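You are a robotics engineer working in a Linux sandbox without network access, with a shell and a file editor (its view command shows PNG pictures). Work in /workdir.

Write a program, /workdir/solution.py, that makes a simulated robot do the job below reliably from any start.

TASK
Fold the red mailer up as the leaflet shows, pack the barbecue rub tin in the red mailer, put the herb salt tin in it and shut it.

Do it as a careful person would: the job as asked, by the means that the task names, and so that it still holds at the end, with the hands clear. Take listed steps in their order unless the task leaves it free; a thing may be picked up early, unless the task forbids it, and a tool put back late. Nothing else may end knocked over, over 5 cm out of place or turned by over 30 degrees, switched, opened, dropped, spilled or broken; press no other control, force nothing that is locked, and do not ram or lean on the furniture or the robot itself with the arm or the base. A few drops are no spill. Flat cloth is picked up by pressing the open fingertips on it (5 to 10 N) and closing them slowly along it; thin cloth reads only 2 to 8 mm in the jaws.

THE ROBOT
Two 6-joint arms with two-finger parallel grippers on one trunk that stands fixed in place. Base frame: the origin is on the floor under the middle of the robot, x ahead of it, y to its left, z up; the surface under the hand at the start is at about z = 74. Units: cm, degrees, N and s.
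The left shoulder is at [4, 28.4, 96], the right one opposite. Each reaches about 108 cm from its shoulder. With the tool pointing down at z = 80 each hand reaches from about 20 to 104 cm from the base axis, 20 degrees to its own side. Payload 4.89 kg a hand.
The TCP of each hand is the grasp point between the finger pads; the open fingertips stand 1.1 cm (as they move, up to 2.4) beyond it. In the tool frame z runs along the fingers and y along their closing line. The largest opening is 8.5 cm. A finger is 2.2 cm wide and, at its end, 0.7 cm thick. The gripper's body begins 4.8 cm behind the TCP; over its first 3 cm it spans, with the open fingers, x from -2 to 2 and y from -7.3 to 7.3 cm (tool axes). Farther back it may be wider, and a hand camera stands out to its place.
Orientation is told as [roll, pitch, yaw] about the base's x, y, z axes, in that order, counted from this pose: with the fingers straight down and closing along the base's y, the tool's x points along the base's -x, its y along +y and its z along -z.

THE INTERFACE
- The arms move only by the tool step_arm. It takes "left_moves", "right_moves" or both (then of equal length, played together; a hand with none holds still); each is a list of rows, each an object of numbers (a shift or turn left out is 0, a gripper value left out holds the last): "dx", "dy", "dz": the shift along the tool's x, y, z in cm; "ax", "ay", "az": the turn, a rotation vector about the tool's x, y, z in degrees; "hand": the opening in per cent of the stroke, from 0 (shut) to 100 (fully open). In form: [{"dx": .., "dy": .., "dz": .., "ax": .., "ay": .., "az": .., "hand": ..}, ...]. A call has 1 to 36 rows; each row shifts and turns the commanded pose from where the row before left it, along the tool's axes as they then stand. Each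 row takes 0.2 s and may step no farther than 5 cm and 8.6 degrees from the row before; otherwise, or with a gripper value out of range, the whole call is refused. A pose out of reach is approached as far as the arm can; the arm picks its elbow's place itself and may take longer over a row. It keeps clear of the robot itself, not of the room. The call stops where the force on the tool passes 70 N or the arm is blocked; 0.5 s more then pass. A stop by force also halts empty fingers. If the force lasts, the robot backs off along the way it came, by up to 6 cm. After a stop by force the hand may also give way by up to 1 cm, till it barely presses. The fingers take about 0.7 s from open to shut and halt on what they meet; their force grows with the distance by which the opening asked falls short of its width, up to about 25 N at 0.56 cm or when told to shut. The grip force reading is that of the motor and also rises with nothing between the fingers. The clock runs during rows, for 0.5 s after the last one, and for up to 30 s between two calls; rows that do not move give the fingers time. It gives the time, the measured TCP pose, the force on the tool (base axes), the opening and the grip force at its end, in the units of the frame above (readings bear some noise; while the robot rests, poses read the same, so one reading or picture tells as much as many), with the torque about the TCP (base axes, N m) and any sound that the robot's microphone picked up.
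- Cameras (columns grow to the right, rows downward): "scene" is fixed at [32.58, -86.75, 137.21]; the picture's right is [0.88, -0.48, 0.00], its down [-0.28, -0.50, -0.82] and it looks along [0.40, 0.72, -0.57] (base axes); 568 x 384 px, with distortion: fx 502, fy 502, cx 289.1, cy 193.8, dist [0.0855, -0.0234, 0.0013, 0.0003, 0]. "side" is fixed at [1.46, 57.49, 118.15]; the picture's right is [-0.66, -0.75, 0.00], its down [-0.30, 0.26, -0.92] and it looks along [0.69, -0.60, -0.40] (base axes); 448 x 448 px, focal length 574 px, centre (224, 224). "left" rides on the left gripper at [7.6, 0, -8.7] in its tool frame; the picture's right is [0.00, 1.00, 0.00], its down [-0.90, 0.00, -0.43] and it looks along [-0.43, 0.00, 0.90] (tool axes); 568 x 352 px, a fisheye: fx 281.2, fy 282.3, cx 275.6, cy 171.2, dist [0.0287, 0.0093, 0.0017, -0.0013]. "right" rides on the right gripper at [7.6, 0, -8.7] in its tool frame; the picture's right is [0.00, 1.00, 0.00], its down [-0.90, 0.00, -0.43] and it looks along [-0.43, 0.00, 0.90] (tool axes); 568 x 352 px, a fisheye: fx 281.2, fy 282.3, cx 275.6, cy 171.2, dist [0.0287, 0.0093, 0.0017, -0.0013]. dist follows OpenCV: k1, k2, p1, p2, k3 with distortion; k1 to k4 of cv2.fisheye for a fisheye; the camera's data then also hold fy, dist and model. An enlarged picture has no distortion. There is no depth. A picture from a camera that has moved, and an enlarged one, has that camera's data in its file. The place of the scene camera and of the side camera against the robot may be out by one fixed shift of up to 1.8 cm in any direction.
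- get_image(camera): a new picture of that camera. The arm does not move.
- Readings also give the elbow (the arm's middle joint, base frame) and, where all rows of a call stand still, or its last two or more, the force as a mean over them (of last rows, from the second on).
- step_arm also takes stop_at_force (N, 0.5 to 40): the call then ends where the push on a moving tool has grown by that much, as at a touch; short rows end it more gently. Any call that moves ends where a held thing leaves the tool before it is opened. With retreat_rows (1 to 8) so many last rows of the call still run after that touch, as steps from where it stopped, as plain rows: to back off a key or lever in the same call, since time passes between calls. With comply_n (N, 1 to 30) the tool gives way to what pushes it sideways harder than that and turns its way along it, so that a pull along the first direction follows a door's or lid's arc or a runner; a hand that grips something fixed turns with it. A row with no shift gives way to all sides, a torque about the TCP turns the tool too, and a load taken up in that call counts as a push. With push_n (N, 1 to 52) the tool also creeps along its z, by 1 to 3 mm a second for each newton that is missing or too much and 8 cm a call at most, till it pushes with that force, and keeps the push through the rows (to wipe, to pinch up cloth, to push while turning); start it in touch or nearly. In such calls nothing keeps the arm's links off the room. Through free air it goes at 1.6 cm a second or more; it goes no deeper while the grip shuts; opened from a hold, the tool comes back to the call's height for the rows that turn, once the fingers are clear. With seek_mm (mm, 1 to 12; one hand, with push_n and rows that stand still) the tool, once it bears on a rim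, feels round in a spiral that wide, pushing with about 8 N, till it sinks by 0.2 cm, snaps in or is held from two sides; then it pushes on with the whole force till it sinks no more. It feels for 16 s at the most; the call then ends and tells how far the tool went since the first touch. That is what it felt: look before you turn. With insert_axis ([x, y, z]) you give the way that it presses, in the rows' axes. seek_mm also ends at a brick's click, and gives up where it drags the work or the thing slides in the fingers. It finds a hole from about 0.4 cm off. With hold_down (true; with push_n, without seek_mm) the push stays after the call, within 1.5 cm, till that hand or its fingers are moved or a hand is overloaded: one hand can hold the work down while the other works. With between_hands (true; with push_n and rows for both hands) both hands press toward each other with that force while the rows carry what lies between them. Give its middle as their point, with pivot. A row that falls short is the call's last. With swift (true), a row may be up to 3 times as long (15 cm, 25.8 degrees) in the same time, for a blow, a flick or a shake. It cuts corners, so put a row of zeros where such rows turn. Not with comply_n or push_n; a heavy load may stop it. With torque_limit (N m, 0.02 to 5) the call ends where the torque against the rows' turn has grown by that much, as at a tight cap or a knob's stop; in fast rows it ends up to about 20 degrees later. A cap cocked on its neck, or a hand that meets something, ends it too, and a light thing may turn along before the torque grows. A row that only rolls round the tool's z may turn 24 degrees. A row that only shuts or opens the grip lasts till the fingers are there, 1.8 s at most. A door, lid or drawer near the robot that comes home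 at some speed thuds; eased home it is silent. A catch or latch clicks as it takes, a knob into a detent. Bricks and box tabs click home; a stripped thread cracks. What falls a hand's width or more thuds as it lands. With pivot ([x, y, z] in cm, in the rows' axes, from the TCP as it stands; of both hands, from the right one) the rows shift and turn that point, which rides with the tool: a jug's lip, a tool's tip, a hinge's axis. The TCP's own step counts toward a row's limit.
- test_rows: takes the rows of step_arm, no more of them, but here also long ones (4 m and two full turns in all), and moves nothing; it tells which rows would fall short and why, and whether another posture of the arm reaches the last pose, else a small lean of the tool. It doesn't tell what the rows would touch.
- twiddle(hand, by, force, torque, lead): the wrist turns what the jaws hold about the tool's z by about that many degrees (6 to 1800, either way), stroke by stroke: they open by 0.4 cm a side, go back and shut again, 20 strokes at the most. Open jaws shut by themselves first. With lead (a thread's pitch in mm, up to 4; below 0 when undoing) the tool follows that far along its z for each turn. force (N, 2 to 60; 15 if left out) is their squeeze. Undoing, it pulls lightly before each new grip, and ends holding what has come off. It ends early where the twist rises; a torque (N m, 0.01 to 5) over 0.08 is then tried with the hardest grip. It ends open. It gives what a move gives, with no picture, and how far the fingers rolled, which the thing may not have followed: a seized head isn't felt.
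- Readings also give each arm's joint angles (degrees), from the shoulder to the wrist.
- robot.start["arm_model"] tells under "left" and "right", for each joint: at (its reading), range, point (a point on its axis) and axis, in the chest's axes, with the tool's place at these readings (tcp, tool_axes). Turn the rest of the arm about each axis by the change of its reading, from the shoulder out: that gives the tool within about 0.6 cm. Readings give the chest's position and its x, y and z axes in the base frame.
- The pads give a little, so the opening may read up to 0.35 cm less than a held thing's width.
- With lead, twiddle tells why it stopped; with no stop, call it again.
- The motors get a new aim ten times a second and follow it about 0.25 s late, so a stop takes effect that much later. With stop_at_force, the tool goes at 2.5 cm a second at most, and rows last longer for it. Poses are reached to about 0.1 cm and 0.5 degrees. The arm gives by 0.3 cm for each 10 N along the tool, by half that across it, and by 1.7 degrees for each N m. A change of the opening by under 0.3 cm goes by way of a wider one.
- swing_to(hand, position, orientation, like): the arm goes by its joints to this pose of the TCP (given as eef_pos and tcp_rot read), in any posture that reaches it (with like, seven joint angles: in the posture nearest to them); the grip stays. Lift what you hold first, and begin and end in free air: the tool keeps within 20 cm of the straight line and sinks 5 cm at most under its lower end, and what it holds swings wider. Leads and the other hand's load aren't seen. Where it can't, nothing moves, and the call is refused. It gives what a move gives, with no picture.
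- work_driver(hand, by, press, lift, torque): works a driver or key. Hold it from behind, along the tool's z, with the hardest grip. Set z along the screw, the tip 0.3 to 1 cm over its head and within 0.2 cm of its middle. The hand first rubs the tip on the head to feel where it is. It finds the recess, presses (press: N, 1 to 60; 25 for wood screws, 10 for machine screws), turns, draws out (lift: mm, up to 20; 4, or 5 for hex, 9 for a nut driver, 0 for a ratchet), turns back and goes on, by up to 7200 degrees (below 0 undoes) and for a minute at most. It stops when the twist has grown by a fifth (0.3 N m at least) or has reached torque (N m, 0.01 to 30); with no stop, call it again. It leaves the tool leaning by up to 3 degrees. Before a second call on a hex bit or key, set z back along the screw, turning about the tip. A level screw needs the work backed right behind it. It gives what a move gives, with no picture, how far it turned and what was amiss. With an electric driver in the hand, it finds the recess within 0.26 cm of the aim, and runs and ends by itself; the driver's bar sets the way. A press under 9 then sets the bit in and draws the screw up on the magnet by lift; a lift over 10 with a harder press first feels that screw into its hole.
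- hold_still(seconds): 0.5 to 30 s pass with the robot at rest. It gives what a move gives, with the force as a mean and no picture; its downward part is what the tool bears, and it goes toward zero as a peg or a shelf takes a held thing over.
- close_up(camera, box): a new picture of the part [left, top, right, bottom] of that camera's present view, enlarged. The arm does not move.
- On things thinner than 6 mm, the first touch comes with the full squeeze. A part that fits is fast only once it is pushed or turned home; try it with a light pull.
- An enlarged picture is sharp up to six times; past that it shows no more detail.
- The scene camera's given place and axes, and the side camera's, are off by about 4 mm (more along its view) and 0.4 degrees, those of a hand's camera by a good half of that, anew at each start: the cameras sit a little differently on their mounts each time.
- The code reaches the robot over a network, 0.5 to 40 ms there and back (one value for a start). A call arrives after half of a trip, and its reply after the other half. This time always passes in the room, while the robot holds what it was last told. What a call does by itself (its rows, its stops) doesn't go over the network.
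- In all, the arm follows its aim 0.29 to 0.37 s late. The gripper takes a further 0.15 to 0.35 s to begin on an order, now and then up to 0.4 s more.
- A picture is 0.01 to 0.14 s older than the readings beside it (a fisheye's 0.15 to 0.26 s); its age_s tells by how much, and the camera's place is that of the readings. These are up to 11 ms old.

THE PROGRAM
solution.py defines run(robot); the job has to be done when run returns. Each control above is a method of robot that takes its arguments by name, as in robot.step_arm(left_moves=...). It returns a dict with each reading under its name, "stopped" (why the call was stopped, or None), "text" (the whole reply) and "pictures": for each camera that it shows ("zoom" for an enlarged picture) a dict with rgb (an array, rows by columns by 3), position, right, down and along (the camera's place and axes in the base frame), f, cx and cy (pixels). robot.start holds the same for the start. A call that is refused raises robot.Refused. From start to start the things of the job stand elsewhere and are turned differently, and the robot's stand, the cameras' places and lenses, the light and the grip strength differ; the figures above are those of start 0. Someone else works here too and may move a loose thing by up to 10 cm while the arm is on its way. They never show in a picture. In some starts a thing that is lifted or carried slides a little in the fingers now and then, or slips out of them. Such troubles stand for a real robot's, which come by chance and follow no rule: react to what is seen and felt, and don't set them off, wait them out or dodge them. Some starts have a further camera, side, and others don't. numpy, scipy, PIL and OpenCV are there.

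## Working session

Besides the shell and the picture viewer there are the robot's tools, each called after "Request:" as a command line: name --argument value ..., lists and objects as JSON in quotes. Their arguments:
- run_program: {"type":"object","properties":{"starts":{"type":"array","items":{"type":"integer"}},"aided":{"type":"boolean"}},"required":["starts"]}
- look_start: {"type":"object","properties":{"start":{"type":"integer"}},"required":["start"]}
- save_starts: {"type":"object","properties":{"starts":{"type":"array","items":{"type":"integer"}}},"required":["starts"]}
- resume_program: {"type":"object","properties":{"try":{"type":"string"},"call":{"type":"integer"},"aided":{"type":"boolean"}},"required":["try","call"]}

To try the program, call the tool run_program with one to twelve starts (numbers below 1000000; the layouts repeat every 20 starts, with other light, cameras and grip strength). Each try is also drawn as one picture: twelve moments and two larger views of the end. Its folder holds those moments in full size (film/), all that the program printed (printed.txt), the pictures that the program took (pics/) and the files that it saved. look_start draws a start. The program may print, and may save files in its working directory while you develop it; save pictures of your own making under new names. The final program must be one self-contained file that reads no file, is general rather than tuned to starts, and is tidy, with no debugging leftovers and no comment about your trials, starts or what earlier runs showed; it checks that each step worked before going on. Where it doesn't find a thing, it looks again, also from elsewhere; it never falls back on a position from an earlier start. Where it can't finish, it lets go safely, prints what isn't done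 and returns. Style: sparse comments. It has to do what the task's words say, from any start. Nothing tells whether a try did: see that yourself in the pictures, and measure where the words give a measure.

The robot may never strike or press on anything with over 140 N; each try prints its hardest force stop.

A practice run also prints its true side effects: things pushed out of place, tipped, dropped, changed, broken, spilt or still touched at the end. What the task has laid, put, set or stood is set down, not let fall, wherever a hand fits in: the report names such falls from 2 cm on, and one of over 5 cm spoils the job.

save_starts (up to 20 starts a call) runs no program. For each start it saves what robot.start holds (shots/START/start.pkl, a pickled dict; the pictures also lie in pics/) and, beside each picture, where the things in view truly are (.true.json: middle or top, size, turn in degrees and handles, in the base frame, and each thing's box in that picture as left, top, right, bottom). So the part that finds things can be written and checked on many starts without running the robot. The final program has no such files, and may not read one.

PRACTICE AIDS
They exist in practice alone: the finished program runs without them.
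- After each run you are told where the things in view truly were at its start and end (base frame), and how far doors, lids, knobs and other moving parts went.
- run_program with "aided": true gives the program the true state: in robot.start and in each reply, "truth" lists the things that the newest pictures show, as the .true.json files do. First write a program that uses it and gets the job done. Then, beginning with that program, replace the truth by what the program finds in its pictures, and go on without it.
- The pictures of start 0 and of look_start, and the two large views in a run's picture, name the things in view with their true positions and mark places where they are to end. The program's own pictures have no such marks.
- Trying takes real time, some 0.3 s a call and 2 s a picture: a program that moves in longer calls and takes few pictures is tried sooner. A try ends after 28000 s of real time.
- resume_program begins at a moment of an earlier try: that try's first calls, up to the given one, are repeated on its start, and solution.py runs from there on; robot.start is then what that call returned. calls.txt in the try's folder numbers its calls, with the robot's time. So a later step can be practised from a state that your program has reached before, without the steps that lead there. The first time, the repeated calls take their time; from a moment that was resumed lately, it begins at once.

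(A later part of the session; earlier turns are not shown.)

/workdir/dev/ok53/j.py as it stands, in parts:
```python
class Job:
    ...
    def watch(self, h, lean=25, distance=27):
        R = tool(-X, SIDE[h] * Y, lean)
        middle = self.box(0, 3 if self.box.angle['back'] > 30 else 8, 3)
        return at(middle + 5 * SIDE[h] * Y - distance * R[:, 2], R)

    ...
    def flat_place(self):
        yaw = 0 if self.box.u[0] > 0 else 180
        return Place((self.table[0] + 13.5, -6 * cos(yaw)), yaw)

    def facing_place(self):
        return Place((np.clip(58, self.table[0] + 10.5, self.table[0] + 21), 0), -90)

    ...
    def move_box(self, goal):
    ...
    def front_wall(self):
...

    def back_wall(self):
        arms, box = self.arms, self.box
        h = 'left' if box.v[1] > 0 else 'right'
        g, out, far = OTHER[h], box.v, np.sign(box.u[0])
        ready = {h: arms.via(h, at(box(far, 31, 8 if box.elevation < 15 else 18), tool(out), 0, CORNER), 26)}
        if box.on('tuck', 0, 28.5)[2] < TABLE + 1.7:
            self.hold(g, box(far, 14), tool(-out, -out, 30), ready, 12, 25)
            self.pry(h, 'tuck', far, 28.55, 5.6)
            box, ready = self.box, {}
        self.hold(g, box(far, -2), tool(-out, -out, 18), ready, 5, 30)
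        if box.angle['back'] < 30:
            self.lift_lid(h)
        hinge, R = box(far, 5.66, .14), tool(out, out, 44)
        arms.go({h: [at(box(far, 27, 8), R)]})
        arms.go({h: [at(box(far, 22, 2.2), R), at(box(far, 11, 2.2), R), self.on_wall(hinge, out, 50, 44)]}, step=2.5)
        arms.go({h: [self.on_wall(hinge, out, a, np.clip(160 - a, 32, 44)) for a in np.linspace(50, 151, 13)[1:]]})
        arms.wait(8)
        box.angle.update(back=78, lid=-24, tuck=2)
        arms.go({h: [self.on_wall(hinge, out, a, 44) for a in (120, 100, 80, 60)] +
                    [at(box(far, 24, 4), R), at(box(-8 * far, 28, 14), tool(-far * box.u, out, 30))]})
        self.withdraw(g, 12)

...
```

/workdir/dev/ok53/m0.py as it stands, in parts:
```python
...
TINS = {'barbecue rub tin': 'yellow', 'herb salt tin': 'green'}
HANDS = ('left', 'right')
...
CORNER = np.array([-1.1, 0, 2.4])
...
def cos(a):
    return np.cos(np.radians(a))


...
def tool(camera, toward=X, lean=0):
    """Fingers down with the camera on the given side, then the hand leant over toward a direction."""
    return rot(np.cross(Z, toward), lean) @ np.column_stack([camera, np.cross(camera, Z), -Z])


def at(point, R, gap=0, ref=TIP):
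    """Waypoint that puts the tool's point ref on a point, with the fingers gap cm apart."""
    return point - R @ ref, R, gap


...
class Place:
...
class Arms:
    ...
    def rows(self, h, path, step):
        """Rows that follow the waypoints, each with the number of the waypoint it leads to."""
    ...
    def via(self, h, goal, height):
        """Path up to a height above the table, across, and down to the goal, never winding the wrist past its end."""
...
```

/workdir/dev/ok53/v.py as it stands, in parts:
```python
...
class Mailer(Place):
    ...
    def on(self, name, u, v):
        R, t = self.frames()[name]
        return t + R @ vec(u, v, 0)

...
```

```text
truly, parts that move: red mailer left lid wing turns from 90 (shut) to 0 (open) degrees: 0 at the start, 0 to 147.7 on the way, 89 at the end; red mailer lid turns from 90 (shut) to 0 (open) degrees: -0 at the start, -49.4 to 90.2 on the way, 90.2 at the end; red mailer tuck flap turns from 90 (shut) to 0 (open) degrees: -0 at the start, -26.5 to 117.4 on the way, 89.4 at the end; red mailer left back ear turns from 90 (shut) to 0 (open) degrees: 0 at the start, -20.1 to 152.1 on the way, 89.5 at the end; red mailer back wall turns from 90 (shut) to 0 (open) degrees: -0 at the start, -0.1 to 143.7 on the way, 91.2 at the end; red mailer front wall turns from 90 (shut) to 0 (open) degrees: 0 at the start, 0 to 153.4 on the way, 88.6 at the end; red mailer left front ear turns from 90 (shut) to 0 (open) degrees: -0 at the start, -53.2 to 152.3 on the way, 89.5 at the end; red mailer right lid wing turns from 90 (shut) to 0 (open) degrees: 0 at the start, -0.1 to 148.6 on the way, 89 at the end
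Both tins are packed and the mailer is shut.

start 34018: the program ran to its end; ended at 651 s after 314 calls; force stops 0; side effects: none; picture: runs/054_start34018/film.png
truly, at the start (base frame, cm): red mailer middle [62.6, 5.1, 74.1], turned 158.0 degrees; barbecue rub tin middle [60.4, 24.0, 74.9], turned 8.0 degrees; red mailer inside top [62.4, 4.7, 74.3], turned 158.0 degrees; herb salt tin middle [49.2, -45.3, 74.9], turned 98.0 degrees; red mailer right front ear middle [54.3, 17.9, 74.1], turned to -0.0 degrees (shut 90.0, open 0.0); red mailer right outer wall middle [50.1, 10.2, 74.1], turned to -0.0 degrees (shut 90.0, open 0.0); red mailer right wall top middle [46.9, 11.6, 74.1], turned to 0.0 degrees (shut 90.0, open 0.0); red mailer tuck flap middle [52.8, -18.7, 74.1], turned to -0.0 degrees (shut 90.0, open 0.0); red mailer right inner wall middle [43.7, 12.9, 74.1], turned to 0.0 degrees (shut 90.0, open 0.0); red mailer front wall middle [65.9, 13.2, 74.1], turned to 0.0 degrees (shut 90.0, open 0.0); red mailer right back ear middle [47.7, 1.8, 74.1], turned to 0.0 degrees (shut 90.0, open 0.0); red mailer lid middle [55.9, -11.0, 74.1], turned to -0.0 degrees (shut 90.0, open 0.0); red mailer right lid wing middle [45.3, -6.7, 74.1], turned to 0.0 degrees (shut 90.0, open 0.0); red mailer back wall middle [59.2, -3.1, 74.1], turned to -0.0 degrees (shut 90.0, open 0.0); red mailer left lid wing middle [66.6, -15.4, 74.1], turned to 0.0 degrees (shut 90.0, open 0.0); red mailer left front ear middle [77.4, 8.4, 74.1], turned to -0.0 degrees (shut 90.0, open 0.0)
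truly, at the end (base frame, cm): red mailer middle [58.0, 0.2, 74.1], turned -95.0 degrees; barbecue rub tin middle [58.6, 5.4, 75.2], turned -4.0 degrees; red mailer inside top [58.4, 0.1, 74.3], turned -95.0 degrees; herb salt tin middle [57.9, -2.4, 75.2], turned 175.0 degrees; red mailer left wall top middle [59.0, 10.1, 80.5], turned to 82.5 degrees (shut 90.0, open 0.0); red mailer right wall top middle [57.1, -9.8, 80.5], turned to 84.9 degrees (shut 90.0, open 0.0); red mailer left outer wall middle [59.0, 10.5, 77.3], turned to 89.6 degrees (shut 90.0, open 0.0); red mailer left lid wing middle [58.9, 9.3, 78.1], turned to 89.0 degrees (shut 90.0, open 0.0); red mailer left inner wall middle [59.0, 9.7, 77.4], turned to 96.8 degrees (shut 90.0, open 0.0); red mailer left back ear middle [62.1, 9.8, 77.1], turned to 89.5 degrees (shut 90.0, open 0.0); red mailer left front ear middle [55.8, 10.4, 77.3], turned to 89.5 degrees (shut 90.0, open 0.0); red mailer right back ear middle [60.2, -10.1, 77.1], turned to 89.5 degrees (shut 90.0, open 0.0); red mailer right outer wall middle [57.1, -10.2, 77.3], turned to 89.6 degrees (shut 90.0, open 0.0); red mailer right lid wing middle [57.2, -9.0, 78.1], turned to 89.0 degrees (shut 90.0, open 0.0); red mailer right inner wall middle [57.1, -9.4, 77.4], turned to 94.5 degrees (shut 90.0, open 0.0); red mailer right front ear middle [53.9, -9.5, 77.3], turned to 89.5 degrees (shut 90.0, open 0.0)
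truly, parts that move: red mailer right front ear turns from 90 (shut) to 0 (open) degrees: -0 at the start, -53.7 to 153.2 on the way, 89.5 at the end; red mailer right outer wall turns from 90 (shut) to 0 (open) degrees: -0 at the start, -0.1 to 90.4 on the way, 89.6 at the end; red mailer right wall top turns from 90 (shut) to 0 (open) degrees: 0 at the start, 0 to 99.4 on the way, 84.9 at the end; red mailer tuck flap turns from 90 (shut) to 0 (open) degrees: -0 at the start, -25.7 to 107.4 on the way, 90.2 at the end; red mailer right inner wall turns from 90 (shut) to 0 (open) degrees: 0 at the start, 0 to 107.8 on the way, 94.5 at the end; red mailer front wall turns from 90 (shut) to 0 (open) degrees: 0 at the start, 0 to 153.5 on the way, 88 at the end; red mailer right back ear turns from 90 (shut) to 0 (open) degrees: 0 at the start, -9.4 to 151 on the way, 89.5 at the end; red mailer lid turns from 90 (shut) to 0 (open) degrees: -0 at the start, -47.2 to 89.4 on the way, 89.4 at the end
Both tins are packed and the mailer is shut.
```

```bash
cd /workdir; ls runs/054_start25002 runs/054_start25002/pics | head -70 | tr '\n' ' '; awk '{printf "%s:%s:%s ", $1,$2,substr($4,1,1)}' runs/054_start25002/calls.txt; echo; head -3 runs/054_start25002/calls.txt; grep -h '# table' runs/0[345]*/log.txt | awk '{print $3,$4,$5}' | sed 's/np.float64//g' | cut -c1-8 | sort | uniq -c; for d in runs/0[345]*; do [ -f $d/log.txt ] && grep -q '# table.*(31\.\|# table.*(36\.' $d/log.txt && echo $d $(grep '# table' $d/log.txt | sed 's/np.float64//g' | cut -c1-20); done
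```

```text
runs/054_start25002: calls.txt film film.png pics printed.txt solution.py  runs/054_start25002/pics: 000_left.json 000_left.png 000_right.json 000_right.png 000_scene.json 000_scene.png 000_side.json 000_side.png 002_left.json 002_left.png 003_right.json 003_right.png 004_left.json 004_left.png 005_right.json 005_right.png 008_left.json 008_left.png 009_right.json 009_right.png 012_left.json 012_left.png 014_left.json 014_left.png 024_left.json 024_left.png 027_left.json 027_left.png 028_right.json 028_right.png 030_right.json 030_right.png 033_right.json 033_right.png 043_right.json 043_right.png 045_left.json 045_left.png 046_right.json 046_right.png 049_left.json 049_left.png 056_left.json 056_left.png 057_right.json 057_right.png 060_right.json 060_right.png 071_left.json 071_left.png 080_left.json 080_left.png 081_right.json 081_right.png 084_left.json 084_left.png 094_right.json 094_right.png 101_right.json 101_right.png 104_left.json 1:2.3:s 2:2.3:g 3:2.4:g 4:3.2:g 5:3.3:g 6:5.8:s 7:5.8:g 8:5.8:g 9:11.1:s 10:11.1:g 11:12.7:s 12:12.7:g 13:13.6:s 14:15.2:s 15:17.4:s 16:19.2:s 17:20.8:s 18:22.4:s 19:24.2:s 20:24.3:g 21:27.6:s 22:27.6:g 23:27.7:g 24:31.6:s 25:31.6:g 26:33.1:s 27:33.1:g 28:34.0:s 29:35.6:s 30:37.8:s 31:39.6:s 32:41.4:s 33:43.0:s 34:44.8:s 35:44.8:g 36:48.1:s 37:48.1:g 38:48.2:g 39:53.5:s 40:53.5:g 41:54.7:s 42:56.1:s 43:67.0:s 44:72.4:s 45:72.4:g 46:72.5:g 47:78.2:s 48:78.2:g 49:79.2:s 50:80.3:s 51:81.8:s 52:83.0:s 53:84.2:s 54:85.6:s 55:88.4:s 56:90.0:s 57:90.0:g 58:92.2:s 59:96.4:s 60:104.9:h 61:106.3:s 62:111.3:s 63:111.3:g 64:111.3:g 65:117.5:s 66:117.5:g 67:118.4:s 68:119.5:s 69:121.0:s 70:122.2:s 71:123.2:s 72:124.6:s 73:127.1:s 74:128.9:s 75:128.9:g 76:130.5:s 77:131.5:s 78:132.9:s 79:135.0:s 80:136.8:s 81:136.8:g 82:139.5:s 83:139.5:g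 84:140.6:s 85:141.7:s 86:143.1:s 87:146.3:s 88:147.1:s 89:147.9:s 90:148.8:s 91:154.8:s 92:155.7:s 93:156.7:s 94:158.3:s 95:159.3:s 96:160.2:s 97:161.0:s 98:161.8:s 99:162.6:s 100:167.2:s 101:167.2:g 102:167.3:g 103:172.7:s 104:172.7:g 105:173.7:s 106:175.0:s 107:176.4:s 108:179.6:s 109:180.4:s 110:181.2:s 111:182.0:s 112:188.0:s 113:188.9:s 114:189.9:s 115:191.5:s 116:192.5:s 117:193.3:s 118:194.2:s 119:194.9:s 120:195.8:s 121:200.4:s 122:200.4:g 123:200.4:g 124:205.8:s 125:205.8:g 126:206.8:s 127:208.0:s 128:209.4:s 129:212.7:s 130:213.4:s 131:214.3:s 132:215.1:s 133:221.1:s 134:222.1:s 135:223.2:s 136:224.8:s 137:225.6:s 138:226.4:s 139:227.2:s 140:228.0:s 141:228.8:s 142:233.5:s 143:233.5:g 144:233.6:g 145:239.2:s 146:239.2:g 147:240.3:s 148:241.5:s 149:242.9:s 150:246.1:s 151:246.9:s 152:247.7:s 153:248.5:s 154:250.1:s 155:251.1:s 156:252.1:s 157:253.7:s 158:254.5:s 159:255.3:s 160:256.1:s 161:256.9:s 162:257.8:s 163:262.4:s 164:262.4:g 165:262.4:g 166:267.9:s 167:267.9:g 168:268.9:s 169:270.1:s 170:271.5:s 171:274.7:s 172:275.5:s 173:276.3:s 174:277.1:s 175:283.1:s 176:284.1:s 177:285.1:s 178:286.7:s 179:287.7:s 180:288.5:s 181:289.3:s 182:290.1:s 183:290.9:s 184:295.6:s 185:295.6:g 186:295.6:g 187:301.2:s 188:301.2:g 189:302.2:s 190:303.5:s 191:304.9:s 192:308.1:s 193:308.9:s 194:309.7:s 195:310.5:s 196:316.5:s 197:317.5:s 198:318.5:s 199:320.1:s 200:320.9:s 201:321.7:s 202:322.6:s 203:323.4:s 204:324.2:s 205:328.8:s 206:328.8:g 207:328.9:g 208:334.3:s 209:334.3:g 210:335.4:s 211:336.5:s 212:337.9:s 213:341.1:s 214:342.0:s 215:342.8:s 216:343.6:s 217:349.6:s 218:350.6:s 219:351.6:s 220:353.2:s 221:354.0:s 222:354.8:s 223:355.6:s 224:356.4:s 225:357.2:s 226:361.8:s 227:361.8:g 228:361.9:g 229:367.6:s 230:367.6:g 231:368.6:s 232:369.8:s 233:371.2:s 234:374.4:s 235:375.3:s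 236:376.1:s 237:376.9:s 238:382.9:s 239:383.9:s 240:384.9:s 241:386.5:s 242:387.3:s 243:388.1:s 244:388.9:s 245:389.7:s 246:390.5:s 247:395.1:s 248:395.1:g 249:395.2:g 
1 2.3 s step_arm
2 2.3 s get_image
3 2.4 s get_image
      2 ((31.5),
      3 ((36.0),
      6 ((36.5),
      6 ((41.0),
      8 ((41.5),
      2 ((46.0),
     20 ((46.5),
      1 ((47.0),
      9 ((51.5),
runs/033_start17 # table ((36.0), (-6
runs/033_start2 # table ((31.5), (-6
runs/033_start3 # table ((36.5), (-6
runs/040_start22 # table ((31.5), (-6
runs/040_start23 # table ((36.5), (-6
runs/040_start36 # table ((36.5), (-6
runs/041_start37 # table ((36.0), (-6
runs/041_start38 # table ((36.5), (-6
runs/042_start57 # table ((36.0), (-6
runs/050_start63 # table ((36.5), (-6
runs/053_start83 # table ((36.5), (-6
```

View /workdir/runs/054_start25002/film.png

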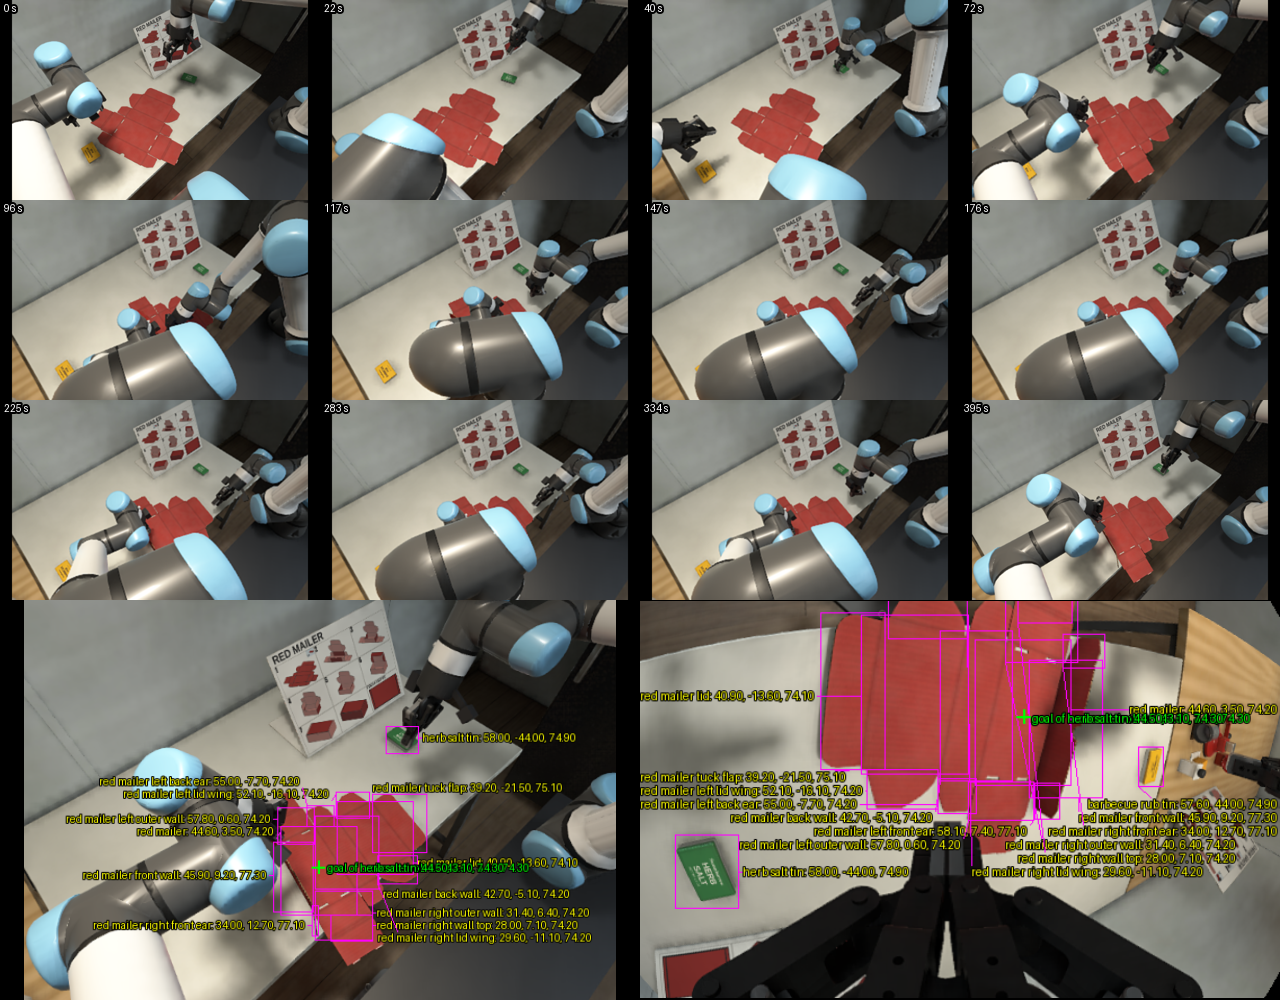

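```bash
cd /workdir && cat > dev/probe.py <<'E'


import sys
class Dry(Arms):
    def __init__(s, robot):
        super().__init__(robot); s.log = []; s.home = dict(s.aim)
    def go(s, paths, **k):
        f = sys._getframe(1)
        while f.f_code.co_name in ('approach', 'hold', 'withdraw', 'pinch'): f = f.f_back
        for h, path in paths.items():
            s.log.append((h, f'{f.f_code.co_name}:{f.f_lineno}', [(*s.aim[h], None)] + list(path)))
            s.aim[h] = path[-1][:2]
        return True
    def push(s, *a, **k): pass
    def wait(s, t): pass
    def gap(s, h): return .3
class DryJob(Job):
    def has_moved(s, h): return False
    def lay_out(s): pass
    def pry(s, h, name, u, v, radius):
        out = np.sign(v) * s.box.v; e = s.box.on(name, u, v); R = tool(out)
        s.arms.go({h: [at(e, R, 0, CORNER), at(e + 4 * Z - 2 * out, R, 0, CORNER), at(e + 12 * Z + 2 * out, R, 0, CORNER)]})
def test(robot, arms, h, path):
    p0, R0 = arms.home[h]; rows = []; save = arms.aim[h]; arms.aim[h] = p0, R0
    lead = arms.via(h, path[0], 26); arms.aim[h] = save
    path = lead + [path[i] for i in np.unique(np.linspace(1, len(path) - 1, 8).astype(int))]
    for p, R, _ in path:
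        v = np.r_[R0.T @ (p - p0), np.degrees(Rotation.from_matrix(R0.T @ R).as_rotvec())]
        rows.append(dict(zip(('dx', 'dy', 'dz', 'ax', 'ay', 'az'), v.tolist()))); p0, R0 = p, R
    return robot.test_rows(**{h + '_moves': rows})['text'], len(lead)
def run(robot):
    out = open('log.txt', 'w'); print(robot.start['chest position'] if 'chest position' in robot.start else list(robot.start), file=out)
    for x, dy, dyaw, base in CASES:
        job = DryJob(robot); job.arms = arms = Dry(robot); job.table = (EDGE, -62, 59)
        job.box = Mailer((x, (-6 + dy) * cos(base)), (base - dyaw * cos(base)))
        job.front_wall()
        for h in HANDS: arms.aim[h] = job.watch(h)[:2]
        job.back_wall()
        for h in HANDS: arms.aim[h] = job.watch(h)[:2]
        job.move_box(job.facing_place())
        for h, tag, path in arms.log:
            text, n = test(robot, arms, h, path)
            print(x, dy, dyaw, base, h, tag, n, repr(text[:400]), file=out, flush=True)
EDGE = 31.5
CASES = [(x, dy, a, 180) for x in (42.5, 45) for dy in (-4, 4) for a in (-13, 0)] + [(42.5, 0, -13, 0), (42.5, 0, 13, 0)]
E
cat dev/m0.py dev/v.py dev/j.py dev/probe.py > solution.py; python3 -c "import solution"
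```

```text
(no output)
```

Request:
run_program --starts '[2]' --aided true

```text
start 2: the program ran to its end; ended at 3 s after 350 calls; force stops 0; side effects: none; picture: runs/055_start2/film.png
truly, at the start (base frame, cm): red mailer middle [51.5, 11.4, 74.1], turned -160.0 degrees; barbecue rub tin middle [57.7, 32.1, 74.9], turned -6.0 degrees; red mailer inside top [51.6, 11.0, 74.3], turned -160.0 degrees; herb salt tin middle [57.9, -33.4, 74.9], turned 23.0 degrees; red mailer left front ear middle [60.2, 23.8, 74.1], turned to -0.0 degrees (shut 90.0, open 0.0); pusher middle [60.5, 65.0, 78.0], turned -96.0 degrees; red mailer lid middle [57.4, -5.0, 74.1], turned to -0.0 degrees (shut 90.0, open 0.0); red mailer tuck flap middle [60.3, -12.8, 74.1], turned to -0.0 degrees (shut 90.0, open 0.0); red mailer right lid wing middle [46.6, -9.0, 74.1], turned to 0.0 degrees (shut 90.0, open 0.0); red mailer back wall middle [54.5, 3.1, 74.1], turned to -0.0 degrees (shut 90.0, open 0.0); red mailer front wall middle [48.5, 19.6, 74.1], turned to 0.0 degrees (shut 90.0, open 0.0); red mailer right back ear middle [42.7, -1.0, 74.1], turned to 0.0 degrees (shut 90.0, open 0.0); red mailer left lid wing middle [68.3, -1.1, 74.1], turned to 0.0 degrees (shut 90.0, open 0.0); red mailer left wall top middle [67.4, 17.2, 74.1], turned to 0.0 degrees (shut 90.0, open 0.0); red mailer left inner wall middle [70.6, 18.4, 74.1], turned to 0.0 degrees (shut 90.0, open 0.0); red mailer left outer wall middle [64.1, 16.0, 74.1], turned to -0.0 degrees (shut 90.0, open 0.0)
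truly, at the end (base frame, cm): red mailer middle [51.5, 11.4, 74.1], turned -160.0 degrees; barbecue rub tin middle [57.7, 32.1, 74.9], turned -6.0 degrees; red mailer inside top [51.6, 11.0, 74.3], turned -160.0 degrees; herb salt tin middle [57.9, -33.4, 74.9], turned 23.0 degrees; red mailer left front ear middle [60.2, 23.8, 74.1], turned to -0.0 degrees (shut 90.0, open 0.0); pusher middle [60.5, 65.0, 78.0], turned -96.0 degrees; red mailer lid middle [57.4, -5.0, 74.1], turned to -0.0 degrees (shut 90.0, open 0.0); red mailer tuck flap middle [60.3, -12.8, 74.1], turned to -0.0 degrees (shut 90.0, open 0.0); red mailer right lid wing middle [46.6, -9.0, 74.1], turned to 0.0 degrees (shut 90.0, open 0.0); red mailer back wall middle [54.5, 3.1, 74.1], turned to -0.0 degrees (shut 90.0, open 0.0); red mailer front wall middle [48.5, 19.6, 74.1], turned to 0.0 degrees (shut 90.0, open 0.0); red mailer right back ear middle [42.7, -1.0, 74.1], turned to 0.0 degrees (shut 90.0, open 0.0); red mailer left lid wing middle [68.3, -1.1, 74.1], turned to 0.0 degrees (shut 90.0, open 0.0); red mailer left wall top middle [67.4, 17.2, 74.1], turned to 0.0 degrees (shut 90.0, open 0.0); red mailer left inner wall middle [70.6, 18.4, 74.1], turned to 0.0 degrees (shut 90.0, open 0.0); red mailer left outer wall middle [64.1, 16.0, 74.1], turned to -0.0 degrees (shut 90.0, open 0.0)
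truly, parts that move: red mailer left front ear turns from 90 (shut) to 0 (open) degrees: -0 at the start, -0 to -0 on the way, -0 at the end; red mailer lid turns from 90 (shut) to 0 (open) degrees: -0 at the start, -0 to -0 on the way, -0 at the end; red mailer tuck flap turns from 90 (shut) to 0 (open) degrees: -0 at the start, -0 to -0 on the way, -0 at the end; red mailer right lid wing turns from 90 (shut) to 0 (open) degrees: 0 at the start, 0 to 0 on the way, 0 at the end; red mailer back wall turns from 90 (shut) to 0 (open) degrees: -0 at the start, -0 to -0 on the way, -0 at the end; red mailer front wall turns from 90 (shut) to 0 (open) degrees: 0 at the start, 0 to 0 on the way, 0 at the end; red mailer right back ear turns from 90 (shut) to 0 (open) degrees: 0 at the start, 0 to 0 on the way, 0 at the end; red mailer left lid wing turns from 90 (shut) to 0 (open) degrees: 0 at the start, 0 to 0 on the way, 0 at the end
```

```bash
cd /workdir && head -3 runs/055_start2/log.txt | cut -c1-400; grep -c . runs/055_start2/log.txt; grep -i 'short' runs/055_start2/log.txt | cut -c1-200 | head -70
```

```text
[-0.02, -0.0, 96.01]
42.5 -4 -13 180 right front_wall:643 3 'every row is in reach'
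42.5 -4 -13 180 left front_wall:643 3 'every row is in reach'
351
42.5 -4 -13 180 right lift_lid:670 3 "right hand would fall short: row 4, 5, 6, 7, 8 (row 4: the arm would meet the robot's body; short by 1.6 cm and 20.0 degrees; no clear posture reaches the last po
42.5 -4 -13 180 right lift_lid:671 3 "right hand would fall short: row 3, 4 (row 3: the arm would meet the robot's body; short by 14.9 cm and 0.0 degrees; no clear posture reaches the last pose from h
42.5 -4 -13 180 right lift_lid:672 3 "right hand would fall short: row 3, 4, 5, 6 (row 3: the arm would meet the robot's body; short by 14.9 cm and 0.0 degrees; another posture of the arm reaches the 
42.5 -4 -13 180 right back_wall:697 3 "right hand would fall short: row 9 (row 9: the arm would meet the robot's body; short by 12.2 cm and 78.0 degrees; another posture of the arm reaches the last po
42.5 4 -13 180 right lift_lid:670 3 "right hand would fall short: row 4, 5, 6, 7, 8 (row 4: the arm would meet the robot's body; short by 1.1 cm and 14.0 degrees; another posture of the arm reaches th
42.5 4 -13 180 right lift_lid:671 3 "right hand would fall short: row 3, 4 (row 3: the arm would meet the robot's body; short by 16.5 cm and 0.0 degrees; another posture of the arm reaches the last po
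42.5 4 -13 180 right lift_lid:672 3 "right hand would fall short: row 3, 4, 5, 6 (row 3: the arm would meet the robot's body; short by 16.5 cm and 0.0 degrees; another posture of the arm reaches the l
42.5 4 -13 180 right back_wall:697 3 "right hand would fall short: row 9 (row 9: the arm would meet the robot's body; short by 13.8 cm and 89.0 degrees; no clear posture reaches the last pose from her
45 -4 -13 180 right lift_lid:670 3 "right hand would fall short: row 4, 5, 6, 7, 8 (row 4: the arm would meet the robot's body; short by 0.9 cm and 12.0 degrees; no clear posture reaches the last pose
45 -4 -13 180 right lift_lid:671 3 "right hand would fall short: row 3, 4 (row 3: the arm would meet the robot's body; short by 11.3 cm and 0.0 degrees; no clear posture reaches the last pose from her
45 -4 -13 180 right lift_lid:672 3 "right hand would fall short: row 3, 4 (row 3: the arm would meet the robot's body; short by 11.3 cm and 0.0 degrees; another posture of the arm reaches the last pos
45 4 -13 180 right lift_lid:670 3 "right hand would fall short: row 4, 5, 6, 7, 8 (row 4: the arm would meet the robot's body; short by 0.3 cm and 5.0 degrees; no clear posture reaches the last pose f
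45 4 -13 180 right lift_lid:671 3 "right hand would fall short: row 3, 4 (row 3: the arm would meet the robot's body; short by 9.5 cm and 0.0 degrees; no clear posture reaches the last pose from here;
45 4 -13 180 right lift_lid:672 3 "right hand would fall short: row 3, 4, 5, 6 (row 3: the arm would meet the robot's body; short by 9.5 cm and 0.0 degrees; another posture of the arm reaches the last
45 4 -13 180 right back_wall:697 3 "right hand would fall short: row 9 (row 9: the arm would meet the robot's body; short by 10.3 cm and 66.0 degrees; another posture of the arm reaches the last pose)
42.5 0 -13 0 left lift_lid:670 3 "left hand would fall short: row 4, 5, 6, 7, 8 (row 4: the arm would meet the robot's body; short by 1.4 cm and 17.0 degrees; another posture of the arm reaches the la
42.5 0 -13 0 left lift_lid:671 3 "left hand would fall short: row 3, 4 (row 3: the arm would meet the robot's body; short by 13.5 cm and 0.0 degrees; another posture of the arm reaches the last pose)"
42.5 0 -13 0 left lift_lid:672 3 "left hand would fall short: row 3, 4, 5, 6 (row 3: the arm would meet the robot's body; short by 13.5 cm and 0.0 degrees; another posture of the arm reaches the last 
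42.5 0 -13 0 left back_wall:697 3 "left hand would fall short: row 9 (row 9: the arm would meet the robot's body; short by 13.4 cm and 87.0 degrees; another posture of the arm reaches the last pose)"
```

```bash
cd /workdir && python3 - <<'E'
s=open('dev/probe.py').read()
s=s.replace("        for h, tag, path in arms.log:\n","        for h, tag, path in arms.log:\n            if not ONLY(tag): continue\n")
s=s[:s.index("CASES = [")]+'''ONLY = lambda tag: tag in ('lift_lid:670', 'lift_lid:672', 'back_wall:697')
CASES = [(x, dy, a, 180) for x in (42, 45, 48, 51, 54, 57) for dy in (-4, 4) for a in (-16, -13, -10, -7, -4, 0)]
'''
open('dev/probe.py','w').write(s)
E
cat dev/m0.py dev/v.py dev/j.py dev/probe.py > solution.py; python3 -c "import solution"; sed -n '668,672p;697p' solution.py
```

```text
        else:
            path = arms.via(h, grip(start, 8, 7), 20)
        arms.go({h: path + [grip(start, 2.6, None)]})
        self.pinch(h)
        arms.go({h: [grip(a, 2.6, 0) for a in np.linspace(start, 105, 15)[1:]]})
        arms.go({h: [self.on_wall(hinge, out, a, 44) for a in (120, 100, 80, 60)] +
```

Request:
run_program --starts '[2]' --aided true

```text
start 2: the program ran to its end; ended at 3 s after 216 calls; force stops 0; side effects: none; picture: runs/056_start2/film.png
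truly, at the start (base frame, cm): red mailer middle [51.5, 11.4, 74.1], turned -160.0 degrees; barbecue rub tin middle [57.7, 32.1, 74.9], turned -6.0 degrees; red mailer inside top [51.6, 11.0, 74.3], turned -160.0 degrees; herb salt tin middle [57.9, -33.4, 74.9], turned 23.0 degrees; red mailer left front ear middle [60.2, 23.8, 74.1], turned to -0.0 degrees (shut 90.0, open 0.0); pusher middle [60.5, 65.0, 78.0], turned -96.0 degrees; red mailer lid middle [57.4, -5.0, 74.1], turned to -0.0 degrees (shut 90.0, open 0.0); red mailer tuck flap middle [60.3, -12.8, 74.1], turned to -0.0 degrees (shut 90.0, open 0.0); red mailer right lid wing middle [46.6, -9.0, 74.1], turned to 0.0 degrees (shut 90.0, open 0.0); red mailer back wall middle [54.5, 3.1, 74.1], turned to -0.0 degrees (shut 90.0, open 0.0); red mailer front wall middle [48.5, 19.6, 74.1], turned to 0.0 degrees (shut 90.0, open 0.0); red mailer right back ear middle [42.7, -1.0, 74.1], turned to 0.0 degrees (shut 90.0, open 0.0); red mailer left lid wing middle [68.3, -1.1, 74.1], turned to 0.0 degrees (shut 90.0, open 0.0); red mailer left wall top middle [67.4, 17.2, 74.1], turned to 0.0 degrees (shut 90.0, open 0.0); red mailer left inner wall middle [70.6, 18.4, 74.1], turned to 0.0 degrees (shut 90.0, open 0.0); red mailer left outer wall middle [64.1, 16.0, 74.1], turned to -0.0 degrees (shut 90.0, open 0.0)
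truly, at the end (base frame, cm): red mailer middle [51.5, 11.4, 74.1], turned -160.0 degrees; barbecue rub tin middle [57.7, 32.1, 74.9], turned -6.0 degrees; red mailer inside top [51.6, 11.0, 74.3], turned -160.0 degrees; herb salt tin middle [57.9, -33.4, 74.9], turned 23.0 degrees; red mailer left front ear middle [60.2, 23.8, 74.1], turned to -0.0 degrees (shut 90.0, open 0.0); pusher middle [60.5, 65.0, 78.0], turned -96.0 degrees; red mailer lid middle [57.4, -5.0, 74.1], turned to -0.0 degrees (shut 90.0, open 0.0); red mailer tuck flap middle [60.3, -12.8, 74.1], turned to -0.0 degrees (shut 90.0, open 0.0); red mailer right lid wing middle [46.6, -9.0, 74.1], turned to 0.0 degrees (shut 90.0, open 0.0); red mailer back wall middle [54.5, 3.1, 74.1], turned to -0.0 degrees (shut 90.0, open 0.0); red mailer front wall middle [48.5, 19.6, 74.1], turned to 0.0 degrees (shut 90.0, open 0.0); red mailer right back ear middle [42.7, -1.0, 74.1], turned to 0.0 degrees (shut 90.0, open 0.0); red mailer left lid wing middle [68.3, -1.1, 74.1], turned to 0.0 degrees (shut 90.0, open 0.0); red mailer left wall top middle [67.4, 17.2, 74.1], turned to 0.0 degrees (shut 90.0, open 0.0); red mailer left inner wall middle [70.6, 18.4, 74.1], turned to 0.0 degrees (shut 90.0, open 0.0); red mailer left outer wall middle [64.1, 16.0, 74.1], turned to -0.0 degrees (shut 90.0, open 0.0)
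truly, parts that move: red mailer left front ear turns from 90 (shut) to 0 (open) degrees: -0 at the start, -0 to -0 on the way, -0 at the end; red mailer lid turns from 90 (shut) to 0 (open) degrees: -0 at the start, -0 to -0 on the way, -0 at the end; red mailer tuck flap turns from 90 (shut) to 0 (open) degrees: -0 at the start, -0 to -0 on the way, -0 at the end; red mailer right lid wing turns from 90 (shut) to 0 (open) degrees: 0 at the start, 0 to 0 on the way, 0 at the end; red mailer back wall turns from 90 (shut) to 0 (open) degrees: -0 at the start, -0 to -0 on the way, -0 at the end; red mailer front wall turns from 90 (shut) to 0 (open) degrees: 0 at the start, 0 to 0 on the way, 0 at the end; red mailer right back ear turns from 90 (shut) to 0 (open) degrees: 0 at the start, 0 to 0 on the way, 0 at the end; red mailer left lid wing turns from 90 (shut) to 0 (open) degrees: 0 at the start, 0 to 0 on the way, 0 at the end
```

```bash
cd /workdir && python3 - <<'E'
import re,collections
T=collections.defaultdict(str)
for l in open('runs/056_start2/log.txt').read().splitlines()[1:]:
    w=l.split(); T[w[0],w[1],w[2]]+='.' if 'every row' in l else 'X'
A=('-16','-13','-10','-7','-4','0')
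print('x dy',*A)
for x in '42 45 48 51 54 57'.split():
    for dy in('-4','4'): print(x,dy.rjust(2),*[T[x,dy,a] for a in A])
E
for d in runs/0[45]*; do [ -f $d/log.txt ] && grep -q '# table' $d/log.txt && echo $(grep '# table' $d/log.txt | sed 's/np.float64//g' | cut -c11-14) $(grep -B1 -m1 '## raise the back' $d/log.txt | head -1 | sed 's/.*mis [0-9.]* //; s/err.*//'); done | sort | awk '{printf "%s | ", $0}'
```

```text
x dy -16 -13 -10 -7 -4 0
42 -4 XXX XXX XX. XX. ... ...
42  4 XXX XXX XXX XX. ... ...
45 -4 XXX XX. XX. ... ... ...
45  4 XXX XXX XX. ... ... ...
48 -4 XX. X.. ... ... ... ...
48  4 XXX X.. ... ... ... ...
51 -4 X.. ... ... ... ... ...
51  4 ... ... ... ... ... ...
54 -4 ... ... ... ... ... ...
54  4 ... ... ... ... ... ...
57 -4 ... ... ... ... ... ...
57  4 ... ... ... ... ... ...
31.5 [46.43 3.91] 177.5 | 36.0 [49.76 -5.62] -12.1 | 36.0 [49.95 -5.93] -7.9 | 36.5 [49.11 3.44] 177.7 | 36.5 [49.17 3.44] 176.2 | 36.5 [50.09 2.07] 179.7 | 36.5 [50.62 5.73] 176.0 | 36.5 [50.71 -5.23] 0.8 | 41.0 | 41.0 | 41.0 | 41.0 [54.17 -5.68] -2.7 | 41.5 [54.31 3.92] 174.0 | 41.5 [54.31 4.41] 175.1 | 41.5 [54.35 6.01] -177.2 | 41.5 [54.99 -7.13] 1.4 | 41.5 [55.04 -7.14] 2.3 | 41.5 [55.34 -7.86] 1.5 | 41.5 [55.84 -8.94] 2.4 | 41.5 [56.98 4.27] 177.2 | 46.0 [61.44 5.84] 177.6 | 46.0 [61.7 6.1] 177.9 | 46.5 [59.87 -5.78] 1.8 | 46.5 [60.09 5.4 ] -177.6 | 46.5 [60.32 6.87] -174.6 | 46.5 [60.67 6.41] -168.9 | 46.5 [60.71 5.09] -178.7 | 46.5 [60.77 6.2 ] 177.3 | 46.5 [61.07 5.67] -179.8 | 46.5 [61.48 -5.97] 1.9 | 46.5 [61.54 5.79] -168.2 | 46.5 [61.69 3.94] 179.0 | 46.5 [61.75 3.92] 177.5 | 46.5 [61.96 4.21] 178.5 | 46.5 [61.98 5.9 ] 177.4 | 46.5 [62.06 -5.82] 0.3 | 46.5 [62.24 -5.87] 0.1 | 46.5 [62.25 5.41] -167.5 | 51.5 [63.45 -3.34] 4.5 | 51.5 [64.04 -3.87] 3.9 | 51.5 [64.3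 5.64] 179.5 | 51.5 [64.48 5.63] 178.2 | 51.5 [64.55 -5.57] -3.2 | 51.5 [64.58 -5.79] -3.9 | 51.5 [65.02 -4.54] 2.7 | 
```

```bash
cd /workdir && python3 - <<'E'
p='dev/j.py'; s=open(p).read()
a='''    def back_wall(self):
        arms, box = self.arms, self.box
'''
b='''    def back_wall(self):
        arms, box, goal = self.arms, self.box, self.flat_place()
        # The arm has no room to lift a lid that points toward the robot's body.
        if box.angle['back'] < 30 and not (self.lies_at(goal, 16, 4, 6) and box(0, 57)[0] > 41):
            return self.move_box(goal)
'''
assert s.count(a)==1; open(p,'w').write(s.replace(a,b))
E
cat > dev/probe.py <<'E'


import sys
class Dry(Arms):
    def __init__(s, robot):
        s.aim = None; super().__init__(robot); s.log = []; s.home = dict(s.aim)
    def pose(s, h): return s.aim[h] if s.aim else super().pose(h)
    def go(s, paths, **k):
        f = sys._getframe(1)
        while f.f_code.co_name in ('approach', 'hold', 'withdraw', 'pinch', 'carry'): f = f.f_back
        if any(len(p) > 1 or np.linalg.norm(p[0][0] - s.aim[h][0]) > 2 for h, p in paths.items()):
            s.log.append((f'{f.f_code.co_name}:{f.f_lineno}', dict(s.aim), {h: list(p) for h, p in paths.items()}))
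        for h, path in paths.items(): s.aim[h] = path[-1][:2]
        s.clicks = 2
        return True
    def push(s, *a, **k): pass
    def wait(s, t): pass
    def gap(s, h): return .3
class DryJob(Job):
    def has_moved(s, h): return False
    def lay_out(s): pass
    def face(s): pass
    def lies_at(s, *a): return True
    def find(s, *a): pass
    def view(s, h): pass
    def still_held(s, h): pass
    def rest(s): s.arms.go({h: s.arms.via(h, s.watch(h), 26) for h in HANDS})
    def pry(s, h, name, u, v, radius):
        out = np.sign(v) * s.box.v; e = s.box.on(name, u, v); R = tool(out)
        s.arms.go({h: [at(e, R, 0, CORNER), at(e + 4 * Z - 2 * out, R, 0, CORNER), at(e + 12 * Z + 2 * out, R, 0, CORNER)]})
def test(robot, arms, start, paths):
    moves = {}
    for h in HANDS:
        p0, R0 = arms.aim[h] = arms.home[h]; rows = []
        lead = arms.via(h, (*start[h], None), 26); lead = lead[:1] * (4 - len(lead)) + lead
        path = paths.get(h, [lead[-1]]); path = [path[i] for i in np.round(np.linspace(0, len(path) - 1, 6)).astype(int)]
        for p, R, _ in lead + path:
            v = np.r_[R0.T @ (p - p0), np.degrees(Rotation.from_matrix(R0.T @ R).as_rotvec())]
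            rows.append(dict(zip(('dx', 'dy', 'dz', 'ax', 'ay', 'az'), v.tolist()))); p0, R0 = p, R
        moves[h + '_moves'] = rows
    try: return robot.test_rows(**moves)['text']
    except robot.Refused as e: return 'REFUSED ' + str(e)
def run(robot):
    out = open('log.txt', 'w')
    for case in CASES:
        job = DryJob(robot); job.arms = arms = Dry(robot); stage, x, y, yaw = case
        job.table = (31.5 if x < 56 else 51.5, -62, 59); job.box = Mailer((x, y), yaw)
        if stage == 'flat':
            steps = [job.front_wall, job.back_wall, lambda: job.move_box(job.facing_place())]
        else:
            job.box.angle.update(front=88, back=78, lid=-24, tuck=2)
            a, b = TINS; X0 = job.table[0] + (10 if x < 56 else 28)
            job.tins = {a: Place((X0, 44), 0), b: Place((X0, -44), 0)}
            def inside(): job.tins[a] = Place(job.box(-2.4, .3), job.box.yaw + 90)
            steps = [partial(job.ears, 'right'), partial(job.ears, 'left'), partial(job.side_wall, 'left'), partial(job.side_wall, 'right'),
                     partial(job.pack, a, -5.2), inside, partial(job.pack, a, -5.2), partial(job.pack, b, 2.4), partial(job.wing, 'left'), partial(job.wing, 'right'), job.tuck, job.shut]
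        for step in steps: job.rest(); step()
        arms.go({h: arms.via(h, job.watch(h, 55), 26) for h in HANDS})
        for tag, start, paths in list(arms.log):
            print(*case, tag, repr(test(robot, arms, start, paths)[:420]), file=out, flush=True)
CASES = [('face', 52.5, 0, -90)] + [('face', x, y, -90 + a) for x in (48.5, 66) for y, a in ((-5, -12), (-5, 12), (5, -12), (5, 12))] + \
        [('flat', 67.5, (-6 + dy) * cos(b), b - a * cos(b)) for b in (0, 180) for dy, a in ((-4, -13), (-4, 13), (4, -13), (4, 13))] + \
        [('flat', 42.5, (-6 + dy) * cos(b), b - a * cos(b)) for b in (0, 180) for dy, a in ((-4, 0), (-4, 13), (4, 0), (4, 13))]
E
cat dev/m0.py dev/v.py dev/j.py dev/probe.py > solution.py; python3 - <<'E'
import sys; sys.path.insert(0,'/workdir')
import os; os.chdir('/tmp')
from solution import *
class R:
    start={'left_eef_pos':[66.8,19.4,101.7],'left_tcp_rot':[0,0,0],'right_eef_pos':[58,-26,99.6],'right_tcp_rot':[0,0,0]}
    Refused=KeyError; n=0
    def test_rows(s,**k): s.n+=1; return {'text':'every row'}
r=R(); run(r); print(r.n)
E
```

```text
1418
```

Request:
run_program --starts '[2]' --aided true

```text
start 2: the program ran to its end; ended at 15 s after 1418 calls; force stops 0; side effects: none; picture: runs/057_start2/film.png
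truly, at the start (base frame, cm): red mailer middle [51.5, 11.4, 74.1], turned -160.0 degrees; barbecue rub tin middle [57.7, 32.1, 74.9], turned -6.0 degrees; red mailer inside top [51.6, 11.0, 74.3], turned -160.0 degrees; herb salt tin middle [57.9, -33.4, 74.9], turned 23.0 degrees; red mailer left front ear middle [60.2, 23.8, 74.1], turned to -0.0 degrees (shut 90.0, open 0.0); pusher middle [60.5, 65.0, 78.0], turned -96.0 degrees; red mailer lid middle [57.4, -5.0, 74.1], turned to -0.0 degrees (shut 90.0, open 0.0); red mailer tuck flap middle [60.3, -12.8, 74.1], turned to -0.0 degrees (shut 90.0, open 0.0); red mailer right lid wing middle [46.6, -9.0, 74.1], turned to 0.0 degrees (shut 90.0, open 0.0); red mailer back wall middle [54.5, 3.1, 74.1], turned to -0.0 degrees (shut 90.0, open 0.0); red mailer front wall middle [48.5, 19.6, 74.1], turned to 0.0 degrees (shut 90.0, open 0.0); red mailer right back ear middle [42.7, -1.0, 74.1], turned to 0.0 degrees (shut 90.0, open 0.0); red mailer left lid wing middle [68.3, -1.1, 74.1], turned to 0.0 degrees (shut 90.0, open 0.0); red mailer left wall top middle [67.4, 17.2, 74.1], turned to 0.0 degrees (shut 90.0, open 0.0); red mailer left inner wall middle [70.6, 18.4, 74.1], turned to 0.0 degrees (shut 90.0, open 0.0); red mailer left outer wall middle [64.1, 16.0, 74.1], turned to -0.0 degrees (shut 90.0, open 0.0)
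truly, at the end (base frame, cm): red mailer middle [51.5, 11.4, 74.1], turned -160.0 degrees; barbecue rub tin middle [57.7, 32.1, 74.9], turned -6.0 degrees; red mailer inside top [51.6, 11.0, 74.3], turned -160.0 degrees; herb salt tin middle [57.9, -33.4, 74.9], turned 23.0 degrees; red mailer left front ear middle [60.2, 23.8, 74.1], turned to -0.0 degrees (shut 90.0, open 0.0); pusher middle [60.5, 65.0, 78.0], turned -96.0 degrees; red mailer lid middle [57.4, -5.0, 74.1], turned to -0.0 degrees (shut 90.0, open 0.0); red mailer tuck flap middle [60.3, -12.8, 74.1], turned to -0.0 degrees (shut 90.0, open 0.0); red mailer right lid wing middle [46.6, -9.0, 74.1], turned to 0.0 degrees (shut 90.0, open 0.0); red mailer back wall middle [54.5, 3.1, 74.1], turned to -0.0 degrees (shut 90.0, open 0.0); red mailer front wall middle [48.5, 19.6, 74.1], turned to 0.0 degrees (shut 90.0, open 0.0); red mailer right back ear middle [42.7, -1.0, 74.1], turned to 0.0 degrees (shut 90.0, open 0.0); red mailer left lid wing middle [68.3, -1.1, 74.1], turned to 0.0 degrees (shut 90.0, open 0.0); red mailer left wall top middle [67.4, 17.2, 74.1], turned to 0.0 degrees (shut 90.0, open 0.0); red mailer left inner wall middle [70.6, 18.4, 74.1], turned to 0.0 degrees (shut 90.0, open 0.0); red mailer left outer wall middle [64.1, 16.0, 74.1], turned to -0.0 degrees (shut 90.0, open 0.0)
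truly, parts that move: red mailer left front ear turns from 90 (shut) to 0 (open) degrees: -0 at the start, -0 to -0 on the way, -0 at the end; red mailer lid turns from 90 (shut) to 0 (open) degrees: -0 at the start, -0 to -0 on the way, -0 at the end; red mailer tuck flap turns from 90 (shut) to 0 (open) degrees: -0 at the start, -0 to -0 on the way, -0 at the end; red mailer right lid wing turns from 90 (shut) to 0 (open) degrees: 0 at the start, 0 to 0 on the way, 0 at the end; red mailer back wall turns from 90 (shut) to 0 (open) degrees: -0 at the start, -0 to -0 on the way, -0 at the end; red mailer front wall turns from 90 (shut) to 0 (open) degrees: 0 at the start, 0 to 0 on the way, 0 at the end; red mailer right back ear turns from 90 (shut) to 0 (open) degrees: 0 at the start, 0 to 0 on the way, 0 at the end; red mailer left lid wing turns from 90 (shut) to 0 (open) degrees: 0 at the start, 0 to 0 on the way, 0 at the end
```

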